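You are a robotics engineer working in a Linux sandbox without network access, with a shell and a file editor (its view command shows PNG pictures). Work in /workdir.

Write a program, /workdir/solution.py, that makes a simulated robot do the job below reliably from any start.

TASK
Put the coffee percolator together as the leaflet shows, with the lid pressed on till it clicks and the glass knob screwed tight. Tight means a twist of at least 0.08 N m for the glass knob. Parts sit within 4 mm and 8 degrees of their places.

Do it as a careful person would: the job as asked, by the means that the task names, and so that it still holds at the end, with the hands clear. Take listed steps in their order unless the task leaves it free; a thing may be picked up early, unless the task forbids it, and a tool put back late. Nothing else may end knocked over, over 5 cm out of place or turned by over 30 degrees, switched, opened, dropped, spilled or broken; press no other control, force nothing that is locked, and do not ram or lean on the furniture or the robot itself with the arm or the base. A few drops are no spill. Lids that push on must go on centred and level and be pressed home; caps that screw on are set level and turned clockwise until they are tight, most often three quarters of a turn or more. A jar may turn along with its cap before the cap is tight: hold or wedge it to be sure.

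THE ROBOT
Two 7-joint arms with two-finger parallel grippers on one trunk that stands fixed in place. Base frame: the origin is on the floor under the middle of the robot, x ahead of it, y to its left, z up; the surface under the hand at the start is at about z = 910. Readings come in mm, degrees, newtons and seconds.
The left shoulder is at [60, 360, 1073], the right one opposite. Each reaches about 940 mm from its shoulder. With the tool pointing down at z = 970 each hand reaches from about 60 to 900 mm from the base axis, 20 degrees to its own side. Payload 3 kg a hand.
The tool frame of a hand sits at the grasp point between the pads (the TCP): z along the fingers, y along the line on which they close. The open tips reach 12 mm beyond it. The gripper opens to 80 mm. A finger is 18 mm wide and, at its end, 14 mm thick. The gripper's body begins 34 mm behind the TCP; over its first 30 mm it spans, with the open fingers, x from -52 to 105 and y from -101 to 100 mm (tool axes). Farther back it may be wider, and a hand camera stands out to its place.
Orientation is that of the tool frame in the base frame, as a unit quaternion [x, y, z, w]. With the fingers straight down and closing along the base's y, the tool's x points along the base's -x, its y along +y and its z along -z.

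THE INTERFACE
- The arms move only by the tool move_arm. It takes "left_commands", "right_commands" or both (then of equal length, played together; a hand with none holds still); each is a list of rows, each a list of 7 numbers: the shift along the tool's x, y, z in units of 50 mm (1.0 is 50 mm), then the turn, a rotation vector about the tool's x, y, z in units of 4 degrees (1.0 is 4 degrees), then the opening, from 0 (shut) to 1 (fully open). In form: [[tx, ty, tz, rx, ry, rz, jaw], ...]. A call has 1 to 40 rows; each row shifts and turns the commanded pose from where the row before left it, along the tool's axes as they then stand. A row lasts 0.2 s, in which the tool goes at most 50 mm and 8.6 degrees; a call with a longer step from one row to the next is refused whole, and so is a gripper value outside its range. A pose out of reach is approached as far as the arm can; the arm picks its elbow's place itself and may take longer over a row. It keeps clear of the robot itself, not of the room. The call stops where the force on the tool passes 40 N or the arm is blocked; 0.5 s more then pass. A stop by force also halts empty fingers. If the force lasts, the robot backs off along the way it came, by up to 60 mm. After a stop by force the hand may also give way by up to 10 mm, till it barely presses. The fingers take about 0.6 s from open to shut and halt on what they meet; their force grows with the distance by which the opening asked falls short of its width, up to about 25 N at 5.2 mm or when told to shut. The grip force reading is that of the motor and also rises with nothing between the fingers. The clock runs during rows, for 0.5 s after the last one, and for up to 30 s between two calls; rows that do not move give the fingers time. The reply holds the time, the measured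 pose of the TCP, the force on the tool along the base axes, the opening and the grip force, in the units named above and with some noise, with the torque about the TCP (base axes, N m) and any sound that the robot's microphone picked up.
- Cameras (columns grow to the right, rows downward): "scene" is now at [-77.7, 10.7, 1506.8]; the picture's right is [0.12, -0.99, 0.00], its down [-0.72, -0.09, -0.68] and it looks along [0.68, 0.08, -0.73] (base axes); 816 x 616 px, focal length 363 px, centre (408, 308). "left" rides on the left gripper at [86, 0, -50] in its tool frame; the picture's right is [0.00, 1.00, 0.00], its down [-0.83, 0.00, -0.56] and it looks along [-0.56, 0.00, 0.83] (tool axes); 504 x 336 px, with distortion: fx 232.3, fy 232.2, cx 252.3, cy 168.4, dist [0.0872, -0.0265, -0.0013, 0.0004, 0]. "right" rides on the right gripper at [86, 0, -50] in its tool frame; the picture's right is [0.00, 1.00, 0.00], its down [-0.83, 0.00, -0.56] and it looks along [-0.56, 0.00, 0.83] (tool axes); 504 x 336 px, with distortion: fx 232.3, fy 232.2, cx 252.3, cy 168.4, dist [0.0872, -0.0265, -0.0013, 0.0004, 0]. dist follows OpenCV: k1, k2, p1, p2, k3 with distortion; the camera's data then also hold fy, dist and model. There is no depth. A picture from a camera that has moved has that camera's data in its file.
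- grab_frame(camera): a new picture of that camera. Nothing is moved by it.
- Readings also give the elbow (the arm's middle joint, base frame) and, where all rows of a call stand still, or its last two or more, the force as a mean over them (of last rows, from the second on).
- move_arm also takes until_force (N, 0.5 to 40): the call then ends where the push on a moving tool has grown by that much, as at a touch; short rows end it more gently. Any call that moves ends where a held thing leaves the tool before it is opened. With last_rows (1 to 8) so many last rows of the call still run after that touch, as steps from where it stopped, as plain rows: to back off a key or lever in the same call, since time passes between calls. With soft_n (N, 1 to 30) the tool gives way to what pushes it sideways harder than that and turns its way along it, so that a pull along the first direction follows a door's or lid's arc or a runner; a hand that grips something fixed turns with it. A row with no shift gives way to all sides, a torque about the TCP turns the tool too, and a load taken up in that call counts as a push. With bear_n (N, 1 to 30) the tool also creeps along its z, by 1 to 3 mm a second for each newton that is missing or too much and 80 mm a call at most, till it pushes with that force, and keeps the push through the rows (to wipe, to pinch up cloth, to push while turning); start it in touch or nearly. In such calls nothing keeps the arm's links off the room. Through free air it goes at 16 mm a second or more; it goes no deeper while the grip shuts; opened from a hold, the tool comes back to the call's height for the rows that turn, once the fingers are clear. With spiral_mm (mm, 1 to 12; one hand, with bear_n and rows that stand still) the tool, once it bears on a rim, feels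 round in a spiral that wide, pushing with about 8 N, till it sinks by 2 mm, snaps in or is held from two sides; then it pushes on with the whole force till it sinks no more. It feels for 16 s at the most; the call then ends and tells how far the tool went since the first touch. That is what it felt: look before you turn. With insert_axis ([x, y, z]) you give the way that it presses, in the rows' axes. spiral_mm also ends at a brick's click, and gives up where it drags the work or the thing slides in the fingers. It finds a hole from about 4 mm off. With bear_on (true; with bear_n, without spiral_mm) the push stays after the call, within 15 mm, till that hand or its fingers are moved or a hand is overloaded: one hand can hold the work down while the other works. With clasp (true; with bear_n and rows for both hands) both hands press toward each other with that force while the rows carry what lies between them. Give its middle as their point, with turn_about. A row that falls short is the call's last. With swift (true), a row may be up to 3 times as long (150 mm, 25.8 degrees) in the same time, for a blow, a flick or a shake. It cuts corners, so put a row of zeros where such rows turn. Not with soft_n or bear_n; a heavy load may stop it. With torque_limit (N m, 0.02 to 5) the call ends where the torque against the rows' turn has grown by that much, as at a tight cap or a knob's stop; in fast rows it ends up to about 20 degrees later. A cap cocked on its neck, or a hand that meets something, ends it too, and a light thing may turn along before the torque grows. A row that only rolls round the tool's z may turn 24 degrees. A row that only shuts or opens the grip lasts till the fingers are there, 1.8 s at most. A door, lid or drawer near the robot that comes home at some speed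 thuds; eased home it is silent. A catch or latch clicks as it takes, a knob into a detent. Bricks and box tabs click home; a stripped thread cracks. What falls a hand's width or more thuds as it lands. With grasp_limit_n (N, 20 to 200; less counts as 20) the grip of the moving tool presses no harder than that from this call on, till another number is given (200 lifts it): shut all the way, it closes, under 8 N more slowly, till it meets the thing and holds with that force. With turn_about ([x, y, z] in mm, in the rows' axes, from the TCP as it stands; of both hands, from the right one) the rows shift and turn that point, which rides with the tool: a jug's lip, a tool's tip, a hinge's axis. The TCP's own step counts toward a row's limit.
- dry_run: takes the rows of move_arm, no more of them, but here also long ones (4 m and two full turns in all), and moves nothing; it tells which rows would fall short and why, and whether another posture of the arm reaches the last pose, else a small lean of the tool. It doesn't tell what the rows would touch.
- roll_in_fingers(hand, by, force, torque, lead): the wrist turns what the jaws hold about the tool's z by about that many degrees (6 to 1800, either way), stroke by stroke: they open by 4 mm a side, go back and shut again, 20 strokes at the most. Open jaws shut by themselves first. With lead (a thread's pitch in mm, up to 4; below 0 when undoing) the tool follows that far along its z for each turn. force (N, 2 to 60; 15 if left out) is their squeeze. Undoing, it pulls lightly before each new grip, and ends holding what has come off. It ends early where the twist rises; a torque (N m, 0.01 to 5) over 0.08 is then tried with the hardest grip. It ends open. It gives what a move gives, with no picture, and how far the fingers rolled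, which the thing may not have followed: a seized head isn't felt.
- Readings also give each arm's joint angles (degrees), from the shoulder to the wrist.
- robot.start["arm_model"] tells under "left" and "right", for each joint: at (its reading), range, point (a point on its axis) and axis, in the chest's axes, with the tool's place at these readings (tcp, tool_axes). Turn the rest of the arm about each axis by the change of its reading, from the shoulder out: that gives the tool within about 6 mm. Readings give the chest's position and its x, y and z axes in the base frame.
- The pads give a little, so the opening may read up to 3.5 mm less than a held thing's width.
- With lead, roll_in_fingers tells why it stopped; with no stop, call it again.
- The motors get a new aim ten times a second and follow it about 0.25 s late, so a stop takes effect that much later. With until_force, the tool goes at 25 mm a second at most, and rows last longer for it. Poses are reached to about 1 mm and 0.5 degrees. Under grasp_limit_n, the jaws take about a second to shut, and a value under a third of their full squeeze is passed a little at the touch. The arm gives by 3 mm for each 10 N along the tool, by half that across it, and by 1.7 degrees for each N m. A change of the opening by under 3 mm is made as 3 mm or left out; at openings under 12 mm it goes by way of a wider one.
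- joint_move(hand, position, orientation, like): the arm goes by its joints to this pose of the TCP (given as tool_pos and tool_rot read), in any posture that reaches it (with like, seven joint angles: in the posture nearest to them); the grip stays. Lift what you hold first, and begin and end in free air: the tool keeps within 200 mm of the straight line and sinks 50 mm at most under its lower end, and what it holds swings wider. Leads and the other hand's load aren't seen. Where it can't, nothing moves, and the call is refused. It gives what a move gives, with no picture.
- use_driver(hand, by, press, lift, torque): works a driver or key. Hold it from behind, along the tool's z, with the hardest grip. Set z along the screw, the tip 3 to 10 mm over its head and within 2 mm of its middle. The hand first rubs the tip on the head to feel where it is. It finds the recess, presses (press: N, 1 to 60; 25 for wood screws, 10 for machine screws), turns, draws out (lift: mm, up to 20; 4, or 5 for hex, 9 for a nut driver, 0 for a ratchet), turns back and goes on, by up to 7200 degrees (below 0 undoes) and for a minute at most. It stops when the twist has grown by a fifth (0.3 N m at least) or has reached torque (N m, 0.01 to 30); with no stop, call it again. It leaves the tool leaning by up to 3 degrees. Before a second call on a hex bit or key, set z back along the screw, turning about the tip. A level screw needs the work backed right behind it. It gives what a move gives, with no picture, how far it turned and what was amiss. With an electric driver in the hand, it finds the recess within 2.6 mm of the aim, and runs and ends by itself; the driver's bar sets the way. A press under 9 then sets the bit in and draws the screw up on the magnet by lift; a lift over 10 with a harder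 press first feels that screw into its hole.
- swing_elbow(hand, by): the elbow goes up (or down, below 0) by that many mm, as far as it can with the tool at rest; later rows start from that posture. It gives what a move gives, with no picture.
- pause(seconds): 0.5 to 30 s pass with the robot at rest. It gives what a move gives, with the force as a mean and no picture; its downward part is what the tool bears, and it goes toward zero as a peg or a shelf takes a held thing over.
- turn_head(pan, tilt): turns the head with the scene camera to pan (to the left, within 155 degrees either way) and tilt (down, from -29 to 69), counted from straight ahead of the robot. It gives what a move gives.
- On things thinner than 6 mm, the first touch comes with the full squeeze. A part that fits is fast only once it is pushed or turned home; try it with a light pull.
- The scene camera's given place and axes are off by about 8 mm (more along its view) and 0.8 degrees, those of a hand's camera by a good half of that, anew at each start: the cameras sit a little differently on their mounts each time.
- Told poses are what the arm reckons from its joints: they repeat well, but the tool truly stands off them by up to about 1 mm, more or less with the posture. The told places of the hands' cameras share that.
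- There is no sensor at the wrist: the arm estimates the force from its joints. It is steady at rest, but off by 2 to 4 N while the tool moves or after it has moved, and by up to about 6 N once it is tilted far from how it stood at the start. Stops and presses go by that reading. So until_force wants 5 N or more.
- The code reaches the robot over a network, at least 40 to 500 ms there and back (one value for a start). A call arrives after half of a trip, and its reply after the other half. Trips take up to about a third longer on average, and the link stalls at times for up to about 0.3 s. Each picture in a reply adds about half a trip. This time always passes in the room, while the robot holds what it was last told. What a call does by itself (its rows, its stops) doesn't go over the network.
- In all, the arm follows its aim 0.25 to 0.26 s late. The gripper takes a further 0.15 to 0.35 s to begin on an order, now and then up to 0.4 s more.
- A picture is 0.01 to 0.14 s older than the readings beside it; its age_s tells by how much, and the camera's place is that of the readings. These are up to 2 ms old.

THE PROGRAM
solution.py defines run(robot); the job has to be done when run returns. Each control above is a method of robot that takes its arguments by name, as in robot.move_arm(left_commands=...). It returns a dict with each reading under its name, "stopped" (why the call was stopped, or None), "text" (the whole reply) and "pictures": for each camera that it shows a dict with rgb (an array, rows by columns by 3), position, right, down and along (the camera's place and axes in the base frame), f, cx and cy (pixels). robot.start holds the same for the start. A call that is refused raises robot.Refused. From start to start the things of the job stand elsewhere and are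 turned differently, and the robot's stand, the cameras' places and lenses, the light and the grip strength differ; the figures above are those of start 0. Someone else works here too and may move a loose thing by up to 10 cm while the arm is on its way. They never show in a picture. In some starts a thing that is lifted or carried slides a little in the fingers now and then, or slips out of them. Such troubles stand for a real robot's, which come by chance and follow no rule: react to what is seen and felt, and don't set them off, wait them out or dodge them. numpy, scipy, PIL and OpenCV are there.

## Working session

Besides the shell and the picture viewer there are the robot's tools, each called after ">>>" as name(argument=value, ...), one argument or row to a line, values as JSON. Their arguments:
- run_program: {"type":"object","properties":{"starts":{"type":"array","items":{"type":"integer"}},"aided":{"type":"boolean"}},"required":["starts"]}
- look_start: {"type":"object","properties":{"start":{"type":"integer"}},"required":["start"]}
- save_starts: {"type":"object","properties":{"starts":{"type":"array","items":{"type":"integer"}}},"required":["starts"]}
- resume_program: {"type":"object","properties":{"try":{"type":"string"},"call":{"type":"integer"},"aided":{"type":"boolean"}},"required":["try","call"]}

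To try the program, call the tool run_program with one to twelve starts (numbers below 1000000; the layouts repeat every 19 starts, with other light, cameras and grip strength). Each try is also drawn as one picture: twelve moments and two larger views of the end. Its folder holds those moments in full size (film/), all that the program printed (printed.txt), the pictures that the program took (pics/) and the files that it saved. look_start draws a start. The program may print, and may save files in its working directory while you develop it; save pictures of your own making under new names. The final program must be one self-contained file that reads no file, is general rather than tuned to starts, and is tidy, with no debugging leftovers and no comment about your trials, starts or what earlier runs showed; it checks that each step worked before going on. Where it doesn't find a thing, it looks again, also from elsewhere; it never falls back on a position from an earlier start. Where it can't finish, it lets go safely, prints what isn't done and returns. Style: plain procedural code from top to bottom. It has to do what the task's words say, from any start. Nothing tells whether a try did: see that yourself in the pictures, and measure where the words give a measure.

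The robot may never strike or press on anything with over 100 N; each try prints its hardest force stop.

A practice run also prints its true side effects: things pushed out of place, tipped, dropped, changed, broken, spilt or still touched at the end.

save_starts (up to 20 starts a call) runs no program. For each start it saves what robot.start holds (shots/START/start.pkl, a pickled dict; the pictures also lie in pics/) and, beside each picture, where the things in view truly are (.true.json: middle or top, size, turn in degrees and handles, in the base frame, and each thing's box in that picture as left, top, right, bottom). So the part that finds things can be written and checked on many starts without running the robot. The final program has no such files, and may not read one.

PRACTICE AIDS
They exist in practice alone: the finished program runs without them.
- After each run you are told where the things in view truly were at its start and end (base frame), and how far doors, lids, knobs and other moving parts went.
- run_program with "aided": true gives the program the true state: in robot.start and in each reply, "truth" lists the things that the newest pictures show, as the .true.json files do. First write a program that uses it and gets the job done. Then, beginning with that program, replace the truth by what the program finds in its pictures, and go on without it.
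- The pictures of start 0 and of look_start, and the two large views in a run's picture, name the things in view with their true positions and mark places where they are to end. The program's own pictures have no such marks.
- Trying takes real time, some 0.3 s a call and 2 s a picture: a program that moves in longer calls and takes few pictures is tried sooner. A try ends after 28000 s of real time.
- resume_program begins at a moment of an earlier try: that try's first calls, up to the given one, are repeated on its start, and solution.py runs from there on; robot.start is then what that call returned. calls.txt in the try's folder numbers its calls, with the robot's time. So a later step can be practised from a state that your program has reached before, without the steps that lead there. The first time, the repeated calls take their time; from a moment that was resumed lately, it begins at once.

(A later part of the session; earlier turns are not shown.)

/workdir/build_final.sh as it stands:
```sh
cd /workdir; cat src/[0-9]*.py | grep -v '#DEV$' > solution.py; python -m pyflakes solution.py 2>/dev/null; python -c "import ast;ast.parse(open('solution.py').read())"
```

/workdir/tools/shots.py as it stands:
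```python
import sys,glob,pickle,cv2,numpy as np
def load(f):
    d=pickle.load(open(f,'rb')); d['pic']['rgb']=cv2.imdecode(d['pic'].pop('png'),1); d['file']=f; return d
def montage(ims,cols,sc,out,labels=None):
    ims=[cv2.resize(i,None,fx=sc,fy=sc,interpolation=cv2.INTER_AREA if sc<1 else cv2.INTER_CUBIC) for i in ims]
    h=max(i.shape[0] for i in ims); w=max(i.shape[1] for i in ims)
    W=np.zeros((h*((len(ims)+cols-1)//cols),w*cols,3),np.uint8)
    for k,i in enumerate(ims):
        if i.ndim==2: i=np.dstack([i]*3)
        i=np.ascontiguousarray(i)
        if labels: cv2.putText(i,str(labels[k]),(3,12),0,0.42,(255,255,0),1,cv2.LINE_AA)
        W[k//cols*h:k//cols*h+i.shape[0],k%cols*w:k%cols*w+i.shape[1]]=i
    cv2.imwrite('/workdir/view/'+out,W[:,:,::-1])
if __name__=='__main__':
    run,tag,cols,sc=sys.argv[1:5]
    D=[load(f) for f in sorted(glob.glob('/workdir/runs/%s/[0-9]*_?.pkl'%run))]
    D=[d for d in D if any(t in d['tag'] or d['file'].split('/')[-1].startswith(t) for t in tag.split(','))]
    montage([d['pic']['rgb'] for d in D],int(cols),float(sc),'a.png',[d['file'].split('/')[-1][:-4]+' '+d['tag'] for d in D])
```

```bash
cd /workdir && cat src/60_fit* dev/devlib.py dev/x6.py dev/t30.py tools/lg.sh tools/sum.sh
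```

```text
# ---------------------------------------------------------------- putting the parts in

def pot_yaw(hand, foot):
    """The turn of the hand with the most room and reach over the pot."""
    poses = np.array([carrying_pose(hand, foot, pose[3]) for pose in round_poses(hand, foot, [0])])
    turn = np.abs(poses[:, 3] - bearing(SHOULDER[hand], foot) + 150 * SIDE[hand])
    cost = crowding(hand_points(hand, poses, 40), columns(skip=PARTS)) + 0.05 * turn
    return poses[np.argmin(cost + 10 * np.maximum(stretch(hand, raised(poses, 14)) - REACH, 0)), 3]


def line_up(view, name):
    """The point of the counter under the axis that the part goes onto, or None if that does not show."""
    before = PLACE['pot']
    if not spot(view, 'pot') or np.linalg.norm(PLACE['pot'] - before) > 10:
        return None
    return stem_tip(view) if name in ('spring', 'basket', 'plate') else PLACE['pot']


def lowest_pose(hand, axis, height, yaw):
    """The pose that brings the held part's foot down to this height, or as near as the pot's rim lets the hand."""
    pose = carrying_pose(hand, axis + height * UP, yaw)
    return raised(pose, max(axis[2] + 141 - hand_points(hand, pose, 40)[0, 16:65, 2].min(), 0))


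def lower_in(robot, hand, axis, yaw):
    """Lower the held part along the axis till it touches; tells whether it got deep enough."""
    arm = ARM[hand]
    name = arm['holds']
    part = PARTS[name]
    move(robot, hand, lowest_pose(hand, axis, part['let_go'] + (0.5 if name == 'knob' else -0.5), yaw),
         step=2.5, until_force=6)
    short = arm['at'][2] - carrying_pose(hand, axis + part['let_go'] * UP, yaw)[2]
    log('depth', name, round(short, 1))  #DEV
    if name not in ('lid', 'knob') and short > 0.5 * (part['entry'] - part['let_go']):
        return False
    if name == 'basket' and np.linalg.norm(PLACE['pot'] - axis) > 1.5:
        move(robot, hand, pose_of(hand) + np.r_[PLACE['pot'] - axis, 0, 0], step=1.5)
    return True


def put_in(robot, hand):
    """Carry the held part over the pot, line it up and lower it; tells whether it was let go in its place."""
    arm = ARM[hand]
    name = arm['holds']
    part = PARTS[name]
    for attempt in range(5):
        pot = PLACE['pot']
        if not holding(hand) or not reaches_pot(hand, name, pot, arm['upright'])[0]:
            break
        yaw = pot_yaw(hand, pot + part['entry'] * UP)
        height, angle = part['view']
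        travel(robot, hand, viewing_pose(pot + 135 * UP, yaw, arm['upright'], pot[2] + height + 15 * attempt, angle))
        axis = line_up(look(robot, hand), name) if holding(hand) else None
        if axis is None:
            continue
        move(robot, hand, *[carrying_pose(hand, axis + (part['entry'] + by) * UP, yaw) for by in (22, 8)], step=15.0)
        look(robot, hand)  #DEV
        if holding(hand) and lower_in(robot, hand, axis, yaw) and holding(hand):
            look(robot, hand)  #DEV
            let_go(robot, hand, part['opening'], 45)
            return True
        move(robot, hand, carrying_pose(hand, axis + (part['entry'] + 22) * UP, yaw), step=10.0)
    if holding(hand):
        set_aside(robot, hand)
    if not arm['holds']:
        search(robot, hand, 'pot')
    return False


def seat_error(view, name):
    """How far the picture shows the part off the pot's axis, or None if it does not show it at its height."""
    if not spot(view, 'pot'):
        return None
    if name in ('stem', 'spring'):
        tip = stem_tip(view, 17.0 if name == 'stem' else 9.0)
        return None if tip is None else tip - PLACE['pot']
    foot, fit = refine(view, name, PLACE['pot'] + PARTS[name]['seat'] * UP)
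    log('sits', name, round(fit, 2), (foot - PLACE['pot']).round(1))  #DEV
    return (foot - PLACE['pot']) * [1, 1, 0] if fit > {'basket': 0.3, 'plate': 0.3, 'lid': 0.2, 'knob': 0.1}[name] else None


def look_at_seat(robot, hand, name):
    """Look at the pot, from other sides if need be; gives the part's seat_error."""
    PARTS_IN.append(name)
    at = PLACE.pop(name)
    poses = [(ARM[hand]['yaw'], ARM[hand]['tilt'])]
    poses += [(bearing(SHOULDER[hand], PLACE['pot']) + turn * SIDE[hand], 0) for turn in (-90, 0)]
    for yaw, tilt in poses:
        travel(robot, hand, viewing_pose(PLACE['pot'] + 135 * UP, yaw, tilt, PLACE['pot'][2] + 235, 22))
        error = seat_error(look(robot, hand), name)
        if error is not None:
            break
    PLACE[PARTS_IN.pop()] = at
    return error


def take_back(robot, hand, name, axis):
    """Grip a part that sits wrong in the pot and lift it clear; tells whether the fingers got hold of it."""
    arm, part = ARM[hand], PARTS[name]
    arm['part'] = -grip_height(name, arm['upright']) * UP @ tool_axes(0, arm['upright'])
    pose = lowest_pose(hand, axis, part['seat'] + 2 * (name == 'lid'), pot_yaw(hand, axis + part['entry'] * UP))
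    set_jaws(robot, hand, part['opening'])
    travel(robot, hand, raised(pose, 60))
    if close_in(robot, hand, pose) and take_hold(hand, name, axis + part['seat'] * UP, part['width']):
        move(robot, hand, raised(pose, part['entry'] - part['seat'] + 22), step=10.0)
        return True
    let_go(robot, hand, part['opening'])
    return False


def bring_to_pot(robot, hand, name):
    """Put the held part in and see that it sits right; tells whether it does, else it is back on the counter."""
    arm = ARM[hand]
    for _ in range(4):
        if not put_in(robot, hand):
            if not arm['holds']:
                return False
            log('LOST', name)  #DEV
            let_go(robot, hand, 60)
            if np.linalg.norm((arm['at'] - PLACE['pot'])[:2]) > 70:
                break
        error = look_at_seat(robot, hand, name)
        if error is not None and (name != 'stem' or np.linalg.norm(error) < 3):
            return True
        if name == 'spring' or not take_back(robot, hand, name, PLACE['pot'] + (0 if error is None else error)):
            break
    else:
        raise Unfinished(f'the {name} does not sit right in the pot')
    search_counter(robot, name)
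    return False


def fit_part(robot, name):
    looked_again = False
    for _ in range(16):
        if np.linalg.norm(PLACE['pot'] - ROOM['handle_seen_at']) > 10:
            find_handle(robot)
        to = better_pot_place(ORDER[ORDER.index(name):]) if name != 'knob' else None
        if to is not None:
            move_pot(robot, to)
            continue
        cost, hand, pose, direct = best_grasp(name, grasps(name, PLACE[name]), PLACE['pot'])
        log('grasp', name, round(cost), hand, pose, direct)  #DEV
        if cost > 300:
            if not clear_the_way(robot, name):
                if looked_again:
                    raise Unfinished(f'no hand gets at the {name}')
                NOT_THERE.append((name, PLACE[name]))
                search_counter(robot, name)
                looked_again = True
        elif not pick(robot, name, hand, pose):
            continue
        elif not direct:
            set_aside(robot, hand)
            if ARM[hand]['holds']:
                log('LOST', name)  #DEV
                let_go(robot, hand, 60)
                search_counter(robot, name)
        elif bring_to_pot(robot, hand, name):
            PARTS_IN.append(name)
            del PLACE[name]
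            return
    raise Unfinished(f'the {name} would not go into its place')


# ---------------------------------------------------------------- pressing the lid home and screwing the knob tight

def upright_over_pot(robot, turn):
    """Bring an open hand upright over the lid; gives the hand and its pose for gripping the knob."""
    for _ in range(5):
        pot = PLACE['pot']
        hand = nearer_hand(pot)
        park(robot, other(hand))
        set_jaws(robot, hand, 44)
        pose = np.r_[pot + 178 * UP, bearing(SHOULDER[hand], pot) - 60 * SIDE[hand] + turn, 0]
        pose = come_over(robot, hand, 'pot', pose, (55,))
        if pose is not None:
            return hand, pose
    raise Unfinished('the hand does not get over the lid')


def close_lid(robot):
    """Press on the lid with a finger on each side of its neck, harder and harder, till it clicks."""
    for turn in (0, -70, 45):
        hand, pose = upright_over_pot(robot, turn)
        move(robot, hand, pose, step=10.0)
        move(robot, hand, raised(pose, -30), step=2.0, until_force=6)
        for force in (12, 22, 30):
            if not ROOM['latched']:
                take_readings(hand, robot.move_arm(**{hand + '_commands': [[0.0] * 6 + [44 / 80]] * 8}, bear_n=force))
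        move(robot, hand, raised(pose, 50), step=15.0)
        log('latched', ROOM['latched'])  #DEV
        if ROOM['latched']:
            return
    raise Unfinished('the lid did not click home')


def turn_knob(robot, sweep, press):
    """One clockwise stroke, pressing down so that the lid stays on and the counter holds the pot back.

    Gives the twist at the stroke's end, or None if the fingers did not get hold of the knob."""
    hand, pose = upright_over_pot(robot, sweep / 2)
    arm, twist = ARM[hand], None
    if close_in(robot, hand, pose) and abs(arm['width'] - PARTS['knob']['width']) < 3:
        rest, roll = [[0.0] * 7] * 4, [[0.0] * 5 + [1.5 * np.sign(sweep).item(), 0.0]] * (abs(sweep) // 6)
        take_readings(hand, robot.move_arm(**{hand + '_commands': rest + roll + rest}, bear_n=press))
        loaded = arm['twist']
        set_jaws(robot, hand, 44)
        twist = loaded - arm['twist']
    let_go(robot, hand, 44, 60)
    log('twist', sweep, press, twist)  #DEV
    return twist


def screw_knob(robot):
    """Turn the knob past its thread's one turn, till two strokes in a row end with a twist well over tight."""
    turned = firm = 0
    for _ in range(18):
        sweep = 132 if turned < 360 else 36
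        twist = turn_knob(robot, sweep, 16 if turned < 240 else 22 if turned < 480 else 28)
        if twist is None:
            continue
        turned, firm = turned + sweep, (firm + 1) * (twist > 0.12)
        if not ROOM['latched']:
            close_lid(robot)
            turn_knob(robot, -72, 28)
            turned, firm = turned - 72, 0
        elif firm == 2 and turned > 360:
            return
        elif firm == 2:
            turn_knob(robot, -132, 28)
            turned = firm = 0
    raise Unfinished('the knob is not tight')


def clear_hands(robot):
    """Put back what a hand still holds and take both hands away."""
    for hand in SIDE:
        name = ARM[hand]['holds']
        if name and not set_down(robot, hand, PLACE[name], carrying_pose(hand, PLACE[name], ARM[hand]['yaw'])):
            let_go(robot, hand, 80)
        park(robot, hand)


def run(robot):
    wake_arms(robot)
    try:
        views = ROOM['first'] = survey(robot)
        ROOM['z'] = calibrate(views, ROOM['box'])[0]
        log('cal', ROOM['edge'], ROOM['z'], ARM['left']['fix'].round(2), ARM['right']['fix'].round(2))  #DEV
        pickle.dump((ROOM['z'], ARM['left']['fix'], ARM['right']['fix'], ROOM['edge']), open('cal.pk', 'wb'))  #DEV
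        find_parts(views)
        for name in ORDER:
            fit_part(robot, name)
            if name == 'lid':
                close_lid(robot)
        screw_knob(robot)
    except (Unfinished, robot.Refused) as trouble:
        print('Not done:', trouble, '- in the pot so far:', ', '.join(PARTS_IN) or 'nothing')
    clear_hands(robot)

import pickle,sys
NAMES={'percolator pot':'pot','pump stem':'stem','basket spring':'spring','coffee basket':'basket','spreader plate':'plate','percolator lid':'lid','glass knob':'knob','percolator leaflet':'leaflet'}
TRUE={}; DROP={}
DEV={'n':0,'log':open('log.txt','w')}
np.set_printoptions(precision=1,suppress=True)
def log(*a):
    print(*a,file=DEV['log'],flush=True)
def off(name,p):
    if p is None or name not in TRUE: return ''
    if name=='pot' and 'lid' in PARTS_IN: name='lid'
    t=TRUE[name]; e=p[:2]-t[:2]+(2.25*heading(t[4])[:2] if name=='pot' else 0)
    return 'err %.1f %.1f%s'%(*e,' BIG' if np.hypot(*e)>2.2 else '')
def upd(r,name=''):
    for x in r.get('truth') or []:
        if x['name'] in NAMES:
            k=NAMES[x['name']]; v=x['centre']+[x['tilt'],x['yaw']]
            if TRUE.get(k)!=v: log('   truth',name,k,v,x['foot_top_z'])
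            TRUE[k]=v
class Spy:
    def __init__(s,robot):
        s.robot=robot; s.start=robot.start; s.Refused=robot.Refused; s.k=0; upd(robot.start)
    def __getattr__(s,name):
        def call(**kw):
            for hh in SIDE:
                if name=='move_arm' and hh+'_commands' in kw and DROP.get(ARM[hh]['holds']) and (sys._getframe(2).f_code.co_name,sys._getframe(3).f_code.co_name)==('travel','put_in'):
                    rows=kw[hh+'_commands']; k=min(DROP[ARM[hh]['holds']].pop(0),len(rows)-2); log('DROP',ARM[hh]['holds'],k,len(rows))
                    kw[hh+'_commands']=rows[:k]+[r[:6]+[min(1,(ARM[hh]['width']+8)/80)] for r in rows[k:k+4]]+[[0]*7]*4
            r=getattr(s.robot,name)(**kw); s.k+=1
            extra=[l for l in r['text'].split('\n') if not l.startswith(('time_s','left_','right_','chest','head','left joints','right joints','stops so far'))]
            if name=='grab_frame':
                cam=kw['camera']; pic=dict(r['pictures'][cam]); pic['png']=cv2.imencode('.png',pic.pop('rgb'))[1]
                f=sys._getframe(2); what=(f.f_code.co_name+' '+str(f.f_locals.get('name',''))).strip()
                tag='%03d_%s'%(s.k,cam[0]); log(s.k,'shot',tag,what,[l for l in extra if 'heard' in l] or ''); upd(r,tag)
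                arm={k:v for k,v in ARM.get(cam,{}).items()}
                pickle.dump(dict(pic=pic,truth=r.get('truth'),TRUE=dict(TRUE),tag=what,hand=cam,arm=arm,PLACE=dict(PLACE),IN=list(PARTS_IN)),open(tag+'.pkl','wb'))
            else:
                h=kw.get('hand') or ('left' if 'left_commands' in kw else 'right')
                if h+'_tool_pos' in r:
                    R=Rotation.from_quat(r[h+'_tool_rot']).as_matrix()
                    log(s.k,name[:4],h[0],r[h+'_tool_pos'],'y%.0f t%.1f r%.1f'%(bearing((0,0),R[:,1])-90,np.degrees(np.arcsin(-R[2,0])),np.degrees(np.arcsin(R[2,1]))),'F',r[h+'_contact_force'],'Tz',r[h+'_wrist_torque'][2],'w',r[h+'_grip_width'],'t',r['time_s'],{k:v for k,v in kw.items() if 'commands' not in k} or '',extra or '')
                else: log(s.k,name,extra)
            return r
        return call
_run=run
def run(robot):
    _run(Spy(robot))
    log('END', ROOM['latched'], {k: v for k, v in TRUE.items() if k != 'leaflet'})

def restore(robot,run,call):
    """State of an earlier try at this call."""
    import glob
    path='/workdir/runs/%s/'%run; D=[]
    for f in sorted(glob.glob(path+'[0-9]*_?.pkl')):
        if int(f.split('/')[-1][:3])<=call: D.append(pickle.load(open(f,'rb')))
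    z,lf,rf,edge=pickle.load(open(path+'cal.pk','rb')); ROOM.update(z=z,edge=edge,box=(edge-60,edge+500,-620,720))
    pickle.dump((z,lf,rf,edge),open('cal.pk','wb'))
    views=[]
    for d in D[:14]:
        ARM[d['hand']]=dict(d['arm'],fix={'left':lf,'right':rf}[d['hand']])
        views.append(prepare(dict(d['pic'],rgb=cv2.imdecode(d['pic']['png'],1)),d['hand']))
    find_parts(views); ROOM['first']=views
    d=D[-1]; PLACE.clear(); PLACE.update(d['PLACE']); PARTS_IN[:]=d['IN']; TRUE.update(d['TRUE'])
    ROOM['handle']=TRUE['pot'][4]; ROOM['handle_seen_at']=PLACE['pot']; ROOM['latched']='knob' in PARTS_IN
    wake_arms(robot); ARM['left']['fix']=lf; ARM['right']['fix']=rf
    for h in SIDE: ARM[h]['jaw']=ARM[h]['width']
def run(robot):
    robot=Spy(robot); y=robot.start['left_tool_pos'][1]
    restore(robot,*(('026_start103',77) if abs(y-219)<2 else ('027_start108',44) if abs(y-346)<2 else ('027_start109',44)))
    let_go(robot,'left',60); search_counter(robot,'stem'); fit_part(robot,'stem')
exec(open('/workdir/dev/off.py').read())
def log(*a): print(*a)
tiles=[]
for first,second,name in [a.split(',') for a in sys.argv[1:]]:
    D,V=setup(first); V=V[:14]; PARTS_IN[:]=[]; _l=log; log=lambda *a:0; find_parts(V); ROOM['first']=V; ROOM['stood']=columns()
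    D2=dataset(second,'survey')[-14:] if first!=second else dataset(second,'survey')[14:28]; V2=[toview(d) for d in D2]; PARTS_IN[:]=D2[0]['IN']
    sc=find_parts(V2); log=_l; t=time.time()
    s,foot,phi,th=find_fallen(V2,name); ax=Rotation.from_euler('ZY',[phi,th],degrees=True)
    print(second,'standing %.2f'%sc[name],'%.1fs'%(time.time()-t),'centre',foot+ax.apply([0,0,HALF[name]]),'lean %.0f'%th,'true',D2[-1]['TRUE'][name])
    vol=change_volume(V2,columns(skip=[name])); im=cv2.cvtColor(np.uint8(255*vol.max(2))[::-1,::-1].copy(),cv2.COLOR_GRAY2RGB)
    row=[cv2.resize(im,(446,187))]
    c=foot+ax.apply([0,0,HALF[name]])
    for v in sorted(V2,key=lambda v:np.linalg.norm(project(v,c)-[252,150]))[:3]:
        im,M=crop(v,c,max(HALF[name]*1.4,45),187)
        for u in project(v,foot+ax.apply(np.vstack([r*CIRCLE[::2]+h*UP for r,h in EDGES[name]])))@M[:,:2].T+M[:,2]: cv2.circle(im,tuple(int(x) for x in u),0,(255,0,0),-1)
        row.append(im)
    tiles.append(np.hstack(row))
cv2.imwrite('/workdir/dev/out.png',np.vstack(tiles)[...,::-1])
# lg.sh run from to [truth-names]
awk -v a=$2 -v b=$3 '/^[0-9]+ /{n=$1} n>=a&&n<=b' /workdir/runs/$1/log.txt | grep -v "truth.* \(${4:-leaflet}\) " | sed "s/'stops so far[^']*',\? \?//; s/ Tz [-0-9.]*//; s/\.0\b//g; s/\[\]//; s/stopped in row/STOP/; s/ r-\?[0-9.]* F/ F/; s/ move / /" | cut -c1-${W:-150}
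for d in "$@"; do echo "== $d"; grep -h "^depth\|^latched\|^twist\|LOST\| roll \|reach\|thud\|^grasp\|^END\|left the\|slip\|BIG\|None\|blocked\|leant\|^found\|^sits\|^tip\|other arm\|pop" /workdir/runs/$d/log.txt | grep -v "^room.*None" | sed 's/F \[.*\] Tz//; s/{.hand.*lead.: 3}//; s/np.float64//g; s/\.0\b//g' | cut -c1-${W:-170}; done
```

```bash
cd /workdir && cat dev/off.py && ls runs && W=200 sh tools/lg.sh 030_start103 0 200 'leaflet\|pot' | grep -v shot | head -120
```

```text
import sys,glob,time,os
sys.path.insert(0,'/workdir/tools')
from shots import *
for f in sorted(glob.glob('/workdir/src/[0-9]*.py')): exec(compile(open(f).read(),f,'exec'))
np.set_printoptions(precision=2,suppress=True,linewidth=170)
def dataset(run,tag=''):
    D=[load(f) for f in sorted(glob.glob('/workdir/runs/%s/[0-9]*_?.pkl'%run))]
    return [d for d in D if any(d['tag'].startswith(t) for t in tag.split(','))]
def reset():
    for h in SIDE: ARM[h]=dict(fix=np.zeros(6),holds=None)
def toview(d):
    h=d['hand']; fix=ARM[h]['fix']; ARM[h]=dict(d['arm']); ARM[h]['fix']=fix
    v=prepare(d['pic'],h); v['d']=d; return v
def log(*a): pass
def setup(run):
    reset(); D=dataset(run); V=[toview(d) for d in D if d['tag']=='survey' and d['hand']!='scene']
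    z,ARM['left']['fix'],ARM['right']['fix'],edge=pickle.load(open('/workdir/runs/%s/cal.pk'%run,'rb'))
    ROOM.clear(); ROOM.update(z=z,edge=edge,box=(edge-60,edge+500,-620,720))
    return D,V
HALF={'pot':67.5,'stem':66,'spring':8,'basket':22.5,'plate':8,'lid':15.5,'knob':15.5}
def tfoot(T,name):
    t=T[name]; p=np.array([t[0],t[1],t[2]-HALF[name]],float)
    if p[2]<912: p[2]=ROOM['z']
    if name=='pot': p-=2.25*heading(t[4])
    return p
def truth_place(T):
    PLACE.clear()
    for n in PARTS: PLACE[n]=tfoot(T,n)
    ROOM['handle']=T['pot'][4]
RUNS=[r.split('/')[-2] for r in sorted(glob.glob('/workdir/runs/0*/cal.pk')) if r.split('/')[-2]>='012']
def crop(v,p,half,size=150):
    u=project(v,p); s=size/(2*half*v['f']/((p-camera_pose(v)[0])@camera_pose(v)[1][:,2]))
    M=np.array([[s,0,size/2-s*u[0]],[0,s,size/2-s*u[1]]]); return cv2.warpAffine(v['rgb'],M,(size,size),flags=cv2.INTER_CUBIC),M
002_start0
003_start0
004_start0
005_start0
006_start0
007_start0
008_start0
009_start0
010_start0
011_start12
011_start15
011_start4
012_start3
012_start8
013_start1
013_start14
013_start15
013_start16
013_start2
013_start8
014_start14
014_start15
014_start16
014_start20
014_start23
014_start25
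015_start20
016_start20
017_start20
018_start20
020_start100
021_start100
022_start100
023_start20
024_start20
025_start20
026_start103
027_start104
027_start105
027_start106
027_start107
027_start108
027_start109
028_start108
029_start103
030_start103
   truth  stem [621, 20, 1175, 0, -46] [1109, 1241]
   truth  spring [732, 154, 918, 0, -173] [910, 926]
   truth  basket [778, 229, 933, 0, -81] [910, 955]
   truth  plate [779, -101, 918, 0, 15] [910, 926]
   truth  lid [767, -266, 925, 0, 62] [910, 941]
   truth  knob [658, -243, 925, 0, 78] [910, 941]
found 264 {'pot': ([792, -78], 0.86), 'lid': ([755, -302], 0.8), 'basket': ([665, 196], 0.81), 'plate': ([668, -118], 0.84), 'stem': ([677, 338], 0.74), 'knob': ([692, 106], 0.94), 'spring': ([700, 7]
1 l [620.2, 19.5, 1228.5] y-179 t-0 F [-0.9, -0.2, -0.1] w 60.4 t 221.4  ['heard: thud, thud, thud']
2 l [607.7, 26.5, 1298.9] y-179 t-0 F [-1, 0.5, 0.7] w 60.4 t 223  
3 l [340.1, 470.4, 1261.2] y0 t0 F [-0.5, -0.4, 0.4] w 60.4 t 229.6  
4 l [340, 470.4, 1261.2] y-0 t0 F [-0.7, -0.4, 0.4] w 80.1 t 231.2  
5 l [580.5, 169.3, 1219.4] y-90 t-15.2 F [-1, 0.8, -0.8] w 80.1 t 235  
   truth 006_l stem [-67, 610, 66, 0, 32] [0, 132]
   truth 006_l spring [732, 154, 918, 0, -173] [910, 926]
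   truth 006_l basket [778, 229, 933, 0, -81] [910, 955]
   truth 006_l plate [779, -101, 918, 0, 15] [910, 926]
   truth 006_l lid [767, -266, 925, 0, 62] [910, 941]
   truth 006_l knob [658, -243, 925, 0, 78] [910, 941]
7 l [734.5, 440.1, 1220.1] y-100 t-20.2 F [-2.5, -1.1, -0.2] w 80.1 t 237.7  
9 l [858.5, 439.8, 1220.4] y-180 t-24.8 F [-0.1, 0.5, -0.4] w 80.1 t 241.2  
11 l [873.7, 189.5, 1219.9] y-195 t-35 F [0.2, 0.9, 0] w 80.1 t 243.5  
13 l [713.4, 170.2, 1220.2] y-185 t-10.1 F [-0.6, 0.7, 0.6] w 80.1 t 245.5  
15 l [674.7, 300.4, 1219.7] y-10 t5.1 F [-1.7, -0.3, -0.1] w 80.1 t 252  
17 l [714.5, 370.7, 1220] y80 t-14.8 F [-1.9, -0.2, -0.4] w 80.1 t 255.9  
19 l [340.2, 469.4, 1260.4] y-0 t0.1 F [-0.5, -0.6, 0.3] w 80.1 t 259.6  
20 r [340.5, -469.9, 1259.2] y0 t0.1 F [-1.7, -2, -0.3] w 80.1 t 260.8  
21 r [579.9, -90, 1218.8] y90 t-15.4 F [-0.4, -3.9, -0.6] w 80.1 t 264.6  
23 r [733.4, -360, 1220] y-260 t-20 F [-2.3, -1.5, -0.3] w 80.1 t 267.5  
25 r [863.3, -361, 1219.2] y-180 t-25 F [-0.5, -3, -0.3] w 80.1 t 271  
27 r [863.2, -113.3, 1219.3] y-165 t-35.2 F [-1.4, -3.6, 0.5] w 80.1 t 273.5  
29 r [713.6, -89.9, 1220.1] y-175 t-10 F [-2.3, -1.5, 1] w 80.1 t 275.4  
31 r [673.7, -220, 1219.9] y10 t5.1 F [-2.3, -2.5, 1] w 80.1 t 281.9  
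33 r [714.1, -289.6, 1219.9] y-80 t-15.2 F [-4.8, -1.1, -0.8] w 80.1 t 285.9  
35 r [340.2, -469.9, 1259.7] y0 t-0.2 F [-1.6, -1.4, -0.3] w 80.1 t 289.7  
found 0 {'pot': ([659, 26], 0.47), 'lid': ([767, -264], 0.45), 'basket': ([780, 232], 0.31), 'plate': ([780, -102], 0.24), 'stem': ([670, -239], 0.21), 'knob': ([905, 396], 0.33), 'spring': ([732, 156
fallen stem [33.7 29.3 40.1 40.1 39.7 32.9 35.9 37.9] [640.8 402.9 911.  -96.  102.6]
stand_up stem (np.float64(414.9606180001239), 'left', array([636.7, 364.3, 928. , -96. , -36. ]), np.float64(55))
36 l [340.1, 469.7, 1260.1] y0 t0 F [-0.6, -0.2, 0.2] w 27.7 t 321.5  
37 l [636.9, 364.9, 1027.6] y-96 t-36.1 F [-3.3, 0.8, -0.1] w 27.7 t 327.1  ['STOP 25 (left hand): the force on the tool passed its limit at 40 N (the readings are from after the stop); the commanded 
39 l [636.4, 363.4, 957.6] y-96 t-36.2 F [-2, 0.3, -0.7] w 27.7 t 328.4  
40 l [637.3, 363.9, 927.5] y-96 t-36.1 F [-3.1, -0.7, 0.8] w 27.7 t 330.4 {'until_force': 8} 
41 l [637.3, 363.8, 927.4] y-96 t-36.1 F [-2.4, -0.5, 0.2] w 0 t 332  
42 l [637.3, 363.8, 927.5] y-96 t-36.1 F [-2.3, -0.6, 0.2] w 28.1 t 333.6  
43 l [636.8, 364.1, 998] y-96 t-36.1 F [-1.6, 0.4, -0.4] w 28.1 t 335.1  
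44 l [339.1, 469.8, 1260.2] y0 t0.2 F [0.7, 1.1, 0.8] w 28.1 t 340.3  
45 l [339.4, 469.7, 1260] y0 t0.1 F [0.8, 1.1, 0.8] w 79.7 t 342.3  
46 l [580.1, 169.7, 1219.8] y-90 t-15 F [-1.6, -1.2, 1.1] w 79.7 t 346.1  
48 l [733.4, 440.1, 1220.4] y-100 t-19.8 F [-2.3, -0.7, 0] w 79.7 t 348.9  
50 l [858.5, 439.4, 1219.7] y-180 t-25 F [-1.2, -0.8, -0.8] w 79.7 t 352.4  
52 l [873.6, 189.5, 1220.4] y-195 t-35.2 F [-0.9, -0.6, -0.4] w 79.7 t 354.8  
54 l [714.1, 170, 1220] y-185 t-10.1 F [-2.3, 0.9, 0] w 79.7 t 356.7  
56 l [673.9, 300.1, 1219.9] y-10 t5 F [-1.8, -0.2, 0.5] w 79.7 t 363.2  
58 l [714.1, 370.2, 1219.5] y80 t-15 F [-0.2, -1.4, -0.8] w 79.7 t 367.1  
60 l [340, 469.8, 1258.9] y-0 t0 F [-0.8, -0.8, 0.3] w 79.7 t 370.8  
61 r [340.1, -470.5, 1259.8] y0 t-0.2 F [-3.8, -2.4, 0.3] w 80.1 t 372  
62 r [579.3, -90.2, 1219.1] y-270 t-15 F [-2.1, -1.3, 0.4] w 80.1 t 375.8  
64 r [733.3, -360.6, 1220] y-260 t-19.9 F [-1.4, -1.4, 0.2] w 80.1 t 378.6  
66 r [862.6, -360.6, 1219.2] y-180 t-24.8 F [-2.2, -2.7, 0] w 80.1 t 382.1  
68 r [863.4, -113.9, 1219.8] y-165 t-34.8 F [-1.4, -3, -0.4] w 80.1 t 384.6  
70 r [713.6, -90.2, 1220] y-175 t-10.1 F [-2.2, -2.4, 0.4] w 80.1 t 386.5  
72 r [674.4, -219.8, 1219] y10 t4.9 F [-1.2, -2.2, -0.3] w 80.1 t 393  
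74 r [713.7, -290, 1219.8] y-80 t-15 F [-2.5, -1.1, 0.4] w 80.1 t 396.9  
76 r [339.9, -471, 1259.6] y0 t0.1 F [-1.7, -0.8, 0.3] w 80.1 t 400.6  
found 2 {'pot': ([659, 26], 0.48), 'lid': ([767, -266], 0.42), 'basket': ([779, 234], 0.41), 'plate': ([780, -102], 0.23), 'stem': ([671, -240], 0.2), 'knob': ([908, 394], 0.17), 'spring': ([732, 156]
fallen stem [41.1 41.1 33.3 42.9 41.1 41.1 30.  40.5] [728.9 422.6 911.1 -91.8  83.1]
stand_up stem (array([385.1]), 'left', array([726.8, 359.3, 951.5, -91.8, -24. ]), np.float64(55))
77 l [339.8, 469.9, 1259] y0 t0 F [-2, 0.2, 0] w 28.2 t 424.6  
78 l [726.6, 359, 1040.3] y-92 t-24.1 F [-1.8, 0, -0.7] w 28.2 t 429.8  
80 l [727.3, 359.6, 1014.5] y-92 t-24 F [-2.3, 1.2, -0.7] w 28.2 t 431  ['STOP 3 (left hand): the force on the tool passed its limit at 40 N (the readings are from after the stop); the commanded pose 
81 l [727.4, 359.4, 1014.6] y-92 t-24 F [-1.9, 1.2, -0.9] w 28.2 t 432.1  
82 l [727.4, 359.6, 1084.5] y-92 t-24 F [-2.2, 1.1, -0.4] w 28.2 t 433.7  
83 l [340.6, 470, 1259.8] y0 t0.2 F [-1.2, -0.3, -0.9] w 28.2 t 438.3  
84 l [340.8, 469.9, 1259.8] y0 t0.1 F [-1.6, -0.3, -0.8] w 79.7 t 440.5  
85 l [580, 124.2, 1219.8] y-90 t-14.9 F [-1.7, -1.2, 0.5] w 79.7 t 444.3  
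87 l [734.2, 394.8, 1219.8] y-100 t-19.8 F [-1.5, -0.5, -1] w 79.7 t 447  
89 l [862.5, 394.6, 1219.6] y-180 t-25 F [-1.5, 0.4, -0.2] w 79.7 t 450.5  
91 l [872.3, 144.8, 1220] y-195 t-34.9 F [-0.8, 1.6, -1] w 79.7 t 453  
93 l [713.9, 125, 1220.5] y-185 t-10.3 F [-1.5, 0.5, -0.1] w 79.7 t 454.9  
95 l [674.6, 255, 1220.3] y-10 t5.1 F [-1.2, -0.8, 0.5] w 79.7 t 461.4  
97 l [714.3, 324.8, 1219.4] y80 t-15.3 F [-1.1, -0.2, 0.2] w 79.7 t 465.3  
99 l [339.6, 469.6, 1259.5] y0 t0.1 F [-1.7, 0.4, 0.2] w 79.7 t 469.2  
100 r [339.9, -470.3, 1259.5] y0 t0.1 F [-0.9, -2.2, 0] w 80.1 t 470.4  
101 r [579.9, -135.3, 1220.4] y-270 t-14.8 F [-2.6, -0.5, -0.7] w 80.1 t 474.1  
103 r [734, -405.2, 1220] y-260 t-19.9 F [-2.7, -2.5, -0.7] w 80.1 t 477.1  
105 r [862, -405.4, 1220.3] y-180 t-25 F [-1.8, -2.6, 0.3] w 80.1 t 480.6  
107 r [874.4, -154.6, 1220.6] y-165 t-35.2 F [-2.2, -2.7, -0.6] w 80.1 t 483  
109 r [713, -135.1, 1219.8] y-175 t-10 F [-0.9, -3, -0.9] w 80.1 t 484.9  
111 r [674, -265.2, 1220.5] y10 t5.1 F [-1.5, -2.8, 0.7] w 80.1 t 491.5  
113 r [713.5, -334.7, 1219.9] y-80 t-14.9 F [-4.1, -2.6, -1.2] w 80.1 t 495.4  
115 r [340.1, -469.9, 1259.2] y0 t0.1 F [-1.4, -2.6, -0.9] w 80.1 t 499.1  
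found 2 {'pot': ([659, 24], 0.46), 'lid': ([767, -268], 0.34), 'basket': ([779, 232], 0.4), 'plate': ([772, -96], 0.25), 'stem': ([762, 412], 0.23), 'knob': ([659, -242], 0.5), 'spring': ([732, 156], 
116 l [340, 469.4, 1259.2] y0 t0.1 F [-1.6, 0.6, 0.2] w 79.7 t 519.9  
117 l [579.7, 215.1, 1219.5] y-90 t-15 F [-2.4, 0.5, -0.9] w 79.7 t 523.7  
119 l [734.3, 485.2, 1219.1] y-100 t-19.9 F [-1.8, -0.4, -1.5] w 79.7 t 526.4  
121 l [851.8, 482.6, 1219.7] y-180 t-25.2 F [-1.1, 1.3, -0.1] w 79.7 t 530  
123 l [873.9, 234.6, 1219.8] y-195 t-35.1 F [0, 1.2, -0.4] w 79.7 t 532.4  
125 l [713.4, 214.7, 1220.3] y-185 t-10.1 F [-0.5, 0.3, 0] w 79.7 t 534.3  
127 l [674.6, 345.4, 1219.3] y-10 t4.8 F [-1.4, -0.2, -0.1] w 79.7 t 540.8  
129 l [713.8, 415.9, 1219.7] y80 t-15.3 F [-0.9, 0.1, -0.5] w 79.7 t 544.7  
131 l [339.7, 470.1, 1259.8] y0 t0.1 F [-1.2, 1.1, -0.3] w 79.7 t 548.6  
132 r [340.2, -469.5, 1259.2] y0 t0 F [-2.6, -3, -0.5] w 80.1 t 549.8  
133 r [581, -45.6, 1219] y90 t-15.1 F [0.3, -1.7, 1] w 80.1 t 553.7  
135 r [733.7, -315.2, 1219.7] y-260 t-20.1 F [-0.9, -2.9, 0.6] w 80.1 t 556.6  
137 r [861.3, -315.3, 1220.1] y-180 t-25.1 F [-0.8, -2, -0.2] w 80.1 t 560.1  
139 r [849.6, -74.4, 1219.6] y-165 t-35.1 F [-0.8, -3.6, -0.6] w 80.1 t 562.5  
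141 r [714.6, -45.3, 1219.6] y-175 t-10 F [0.8, -4.2, 1.1] w 80.1 t 564.5  
143 r [674.4, -175.4, 1219.8] y10 t5.2 F [-2, 0, -1.2] w 80.1 t 571  
145 r [714, -245.3, 1219] y-80 t-15.1 F [-3.7, -3.9, -0.9] w 80.1 t 574.9  
147 r [339.9, -469.2, 1258.9] y-0 t-0 F [-2.3, -2.7, -0.4] w 80.1 t 578.6  
found 6 {'pot': ([659, 19], 0.47), 'lid': ([766, -264], 0.47), 'basket': ([779, 235], 0.33), 'plate': ([773, -95], 0.25), 'stem': ([766, 406], 0.23), 'knob': ([662, -244], 0.71), 'spring': ([791, 366]
```

```bash
cd /workdir && sh build_final.sh && wc solution.py && grep -n "log(\|pickle" solution.py | head
```

```text
 1357  7997 62253 solution.py
223:    view['log'] = np.log(picture['rgb'].astype(np.float32) + 12)
634:    edges = [np.log(new_edges(*pair) + 0.15) for pair in zip(ROOM['first'], views)]
643:        layers.append(np.exp((total + np.log(0.15)) / (seen + 1)) * (gaps_to(grid, known) > 3))
```

```bash
cd /workdir && ls runs/030_start103 | head -8; head -5 runs/030_start103/calls.txt; grep -n "" runs/030_start103/calls.txt | sed -n 70,82p; echo; sed -n 72,80p runs/026_start103/calls.txt; echo; W=170 sh tools/lg.sh 026_start103 36 82 'leaflet' | grep -v shot | head -80; head -12 runs/029_start103/log.txt | cut -c1-200
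```

```text
006_l.pkl
008_l.pkl
010_l.pkl
012_l.pkl
014_l.pkl
016_l.pkl
018_l.pkl
022_r.pkl
1 2.8 s move_arm
2 5.5 s move_arm
3 6.7 s move_arm
4 10.6 s move_arm
5 10.7 s grab_frame
70:70 184.6 s grab_frame
71:71 186.6 s move_arm
72:72 186.6 s grab_frame
73:73 187.8 s move_arm
74:74 189.9 s move_arm
75:75 191.5 s move_arm
76:76 192.9 s move_arm
77:77 198.7 s move_arm
78:78 221.4 s move_arm
79:79 223.0 s move_arm
80:80 229.6 s move_arm
81:81 231.2 s move_arm
82:82 235.0 s move_arm

72 186.6 s grab_frame
73 187.8 s move_arm
74 189.9 s move_arm
75 191.5 s move_arm
76 192.9 s move_arm
77 194.5 s move_arm
78 194.6 s grab_frame
79 194.8 s grab_frame
80 196.7 s move_arm

36 l [705, 67, 1194.7] y66 t0 F [-0.6, -0.2, -0.3] w 24.1 t 101.1  
spot pot 0.74 [751.9  45.4 909.5] err 0.1 -1.4
38 l [706.9, 65.9, 1104.7] y66 t0 F [-1.2, -0.2, 1.1] w 24.1 t 103.1  
   truth 039_l pot [780, 98, 977, 0, 7] [910, 1045]
spot pot 0.31 [778.1  97.2 909.5] err 0.4 -0.5
40 l [706.8, 65.8, 1104.8] y66 t0 F [-1.3, -0.2, 1.2] w 79.7 t 105.1  
41 l [712.2, 120.9, 1220.4] y-158 t0.1 F [-1.9, -0.4, -0.1] w 79.7 t 113.7  
42 l [714.6, 127.6, 1220.5] y-190 t0.1 F [-1.8, -0.3, 0.5] w 79.7 t 115.7  
   truth 043_l pot [785, 107, 977, 0, 6] [910, 1045]
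44 l [699, 88.3, 1219.7] y50 t0.2 F [-1.6, 0.2, 0.8] w 79.7 t 124.4  
46 l [721.4, 149.6, 1220] y-70 t-0.1 F [-0.8, -0.9, -1] w 79.7 t 129.5  
handle 12
room 476 77 [661.   20.  909.5]
48 l [721.3, 149.6, 1220.1] y-70 t-0.1 F [-0.7, -1, -0.9] w 24.5 t 132.5  
49 l [725.1, 116.5, 1194.5] y70 t-0.1 F [-1.3, -0.3, 0.2] w 24.5 t 138.2  
spot pot 0.44 [782.8 105.6 909.5] err -0 -1.1
51 l [735.8, 122.2, 1104.6] y70 t-0.1 F [-1, 1, -0.1] w 24.5 t 140.2  
spot pot 0.68 [783.  105.9 909.5] err 0.2 -0.9
53 l [737.3, 122.6, 1074.5] y70 t-0.1 F [-0.1, -1.1, 0.2] w 24.5 t 141.5  
54 l [736.9, 122.5, 1044.6] y70 t-0.1 F [-0.6, -0.4, 1.5] w 24.5 t 143.4 {'until_force': 8} 
55 l [736.5, 122.6, 1044.7] y70 t-0.1 F [-0.6, -0.5, 1.8] w 4.4 t 145  
56 l [613.8, 37.4, 1045.7] y69 t0.1 F [0.9, 0, -3.3] w 4.4 t 149.2  
57 l [613.9, 37.4, 1045.8] y69 t0.1 F [0.9, 0.3, -0.4] w 24.5 t 150.8  
58 l [614.4, 37, 1155.9] y69 t0.1 F [-1.2, -0.2, -1.4] w 24.5 t 152.8  
   truth 059_l pot [662, 22, 977, 0, 6] [910, 1045]
spot pot 0.76 [660.3  20.1 909.5] err 0.6 -1.7
60 l [614.5, 36.9, 1155.8] y69 t0.1 F [-1.2, -0.1, -1.6] w 79.6 t 155  
61 l [665.7, 22.3, 1220.4] y-168 t0.2 F [0.5, 0.1, 0.5] w 79.6 t 163.6  
62 l [667.4, 23.7, 1219.7] y-200 t-0 F [-1.6, 0.2, 1.4] w 79.6 t 165.6  
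64 l [629.2, -6.6, 1220.1] y41 t0.3 F [-0.1, 0.3, 0.6] w 79.6 t 174.3  
66 l [652.2, 61, 1219.9] y-79 t0.3 F [-1.3, -0.3, 0.5] w 79.6 t 179.4  
handle 6
room 56 -64 None
grasp stem 6 left [ 657.5  220.  1029.5  -58.2    0. ] True
68 l [652.1, 60.9, 1220] y-79 t0.3 F [-1.2, -0.3, 0.5] w 29.8 t 182.2  
69 l [657.1, 219.9, 1179.6] y-58 t-0.2 F [-0.7, 0.7, -0.1] w 29.8 t 184.6  
spot stem 0.41 [658.9 219.  909.5] err 0.9 -2
71 l [658.8, 219.1, 1083.7] y-58 t0.2 F [-1.1, -0.9, -0.5] w 29.8 t 186.6  
spot stem 0.43 [658.8 219.6 909.5] err 0.8 -1.4
73 l [658.3, 219.4, 1059.9] y-58 t0.2 F [-1, -0.2, 0.3] w 29.8 t 187.8  
74 l [658.4, 219.1, 1029.4] y-58 t0.2 F [-1.3, -0.1, 1.3] w 29.8 t 189.9 {'until_force': 8} 
75 l [658.5, 219.3, 1029.6] y-58 t-0.2 F [-1, 0, 1] w 8 t 191.5  
76 l [658.5, 219.5, 1054.7] y-58 t-0.2 F [-1.2, 0, 0.1] w 8 t 192.9  
77 l [658.1, 219.2, 1223.2] y-58 t-0.1 F [-2, -0.4, 0.2] w 0 t 194.5  ['heard: thud', 'STOP 5 (left hand): the held thing left the tool; the commanded pose is now the mea
   truth 078_l stem [761, 174, 926, 101, 64] [881, 972]
spot pot 0.83 [660.6  20.9 909.5] err 0.8 -0.8
LOST stem
80 l [658, 219.2, 1223.2] y-58 t-0.1 F [-2, -0.4, 0.3] w 60.2 t 196.7  
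81 l [657.8, 219.5, 1293.3] y-58 t-0.1 F [-0.8, -0.6, 0.1] w 60.2 t 198.2  
82 l [675.9, 292.3, 1219.5] y-103 t0 F [-0.5, 0.1, 0.5] w 60.2 t 201  
   truth  pot [662.0, 22.0, 977.0, 0, 6.0] [910.0, 1045.0]
   truth  stem [761.0, 174.0, 926.0, 101, 64.0] [881.0, 972.0]
   truth  spring [732.0, 154.0, 918.0, 0, -173.0] [910.0, 926.0]
   truth  basket [778.0, 229.0, 933.0, 0, -81.0] [910.0, 955.0]
   truth  plate [779.0, -101.0, 918.0, 0, 15.0] [910.0, 926.0]
   truth  lid [767.0, -266.0, 925.0, 0, 62.0] [910.0, 941.0]
   truth  knob [658.0, -243.0, 925.0, 0, 78.0] [910.0, 941.0]
   truth  leaflet [736.0, 534.0, 1043.0, 0, -92.0] [910.0, 1175.0]
found 6 {'pot': ([752.0, 46.0], 0.88), 'lid': ([767.0, -266.0], 0.81), 'basket': ([779.0, 229.0], 0.74), 'plate': ([779.0, -101.0], 0.77), 'stem': ([658.0, 220.0], 0.74), 'knob': ([659.0, -244.0], 0.8
1 move l [339.5, 469.8, 1259.9] y0 t-0.1 r-0.1 F [-1.8, -0.5, 1.7] Tz -0.02 w 0.0 t 223.8  
2 move l [339.9, 469.5, 1260.4] y0 t-0.2 r-0.1 F [-1.2, -0.4, 0.7] Tz -0.06 w 80.1 t 225.6  
3 move l [580.0, 169.9, 1219.6] y-90 t-14.9 r-0.1 F [-1.5, 0.4, -0.4] Tz -0.27 w 80.1 t 229.4  
```

>>> run_program(
  starts=[110],
)

```text
start 110: the program ran to its end; ended at 384 s after 186 calls; force stops 0; side effects: none; picture: runs/031_start110/film.png
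truly, at the start (base frame, mm): percolator pot middle [757.0, 144.0, 977.0], turned -92.0 degrees; pump stem middle [785.0, 308.0, 976.0], turned 115.0 degrees; coffee basket middle [803.0, 442.0, 933.0], turned -172.0 degrees; spreader plate middle [753.0, -46.0, 918.0], turned 150.0 degrees; percolator lid middle [724.0, -256.0, 925.0], turned 174.0 degrees; glass knob middle [632.0, 47.0, 925.0], turned 12.0 degrees
truly, at the end (base frame, mm): percolator pot middle [646.0, 334.0, 977.0], turned -93.0 degrees; pump stem middle [647.0, 337.0, 980.0], turned -111.0 degrees; basket spring middle [780.0, 125.0, 918.0], turned -42.0 degrees; coffee basket middle [803.0, 442.0, 933.0], turned -172.0 degrees; spreader plate middle [753.0, -46.0, 918.0], turned 150.0 degrees; percolator lid middle [724.0, -256.0, 925.0], turned 174.0 degrees; glass knob middle [632.0, 47.0, 925.0], turned 12.0 degrees
truly, parts that move: saturday lid of the morning pill organizer turns from 0 (shut) to 110 (open) degrees: -0 at the start, -0 to -0 on the way, -0 at the end; friday lid of the morning pill organizer turns from 0 (shut) to 110 (open) degrees: -0 at the start, -0 to -0 on the way, -0 at the end; thursday lid of the morning pill organizer turns from 0 (shut) to 110 (open) degrees: -0 at the start, -0 to -0 on the way, -0 at the end; wednesday lid of the morning pill organizer turns from 0 (shut) to 110 (open) degrees: -0 at the start, -0 to -0 on the way, -0 at the end; tuesday lid of the morning pill organizer turns from 0 (shut) to 110 (open) degrees: -0 at the start, -0 to -0 on the way, -0 at the end; sunday lid of the morning pill organizer turns from 0 (shut) to 110 (open) degrees: -0 at the start, -0 to -0 on the way, -0 at the end; monday lid of the morning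 pill organizer turns from 0 (shut) to 110 (open) degrees: -0 at the start, -0 to -0 on the way, -0 at the end; thermometer button slides from 0 (shut) to 4 (open) mm: -0 at the start, -0 to -0 on the way, -0 at the end
Not done: the spring would not go into its place - in the pot so far: stem
```

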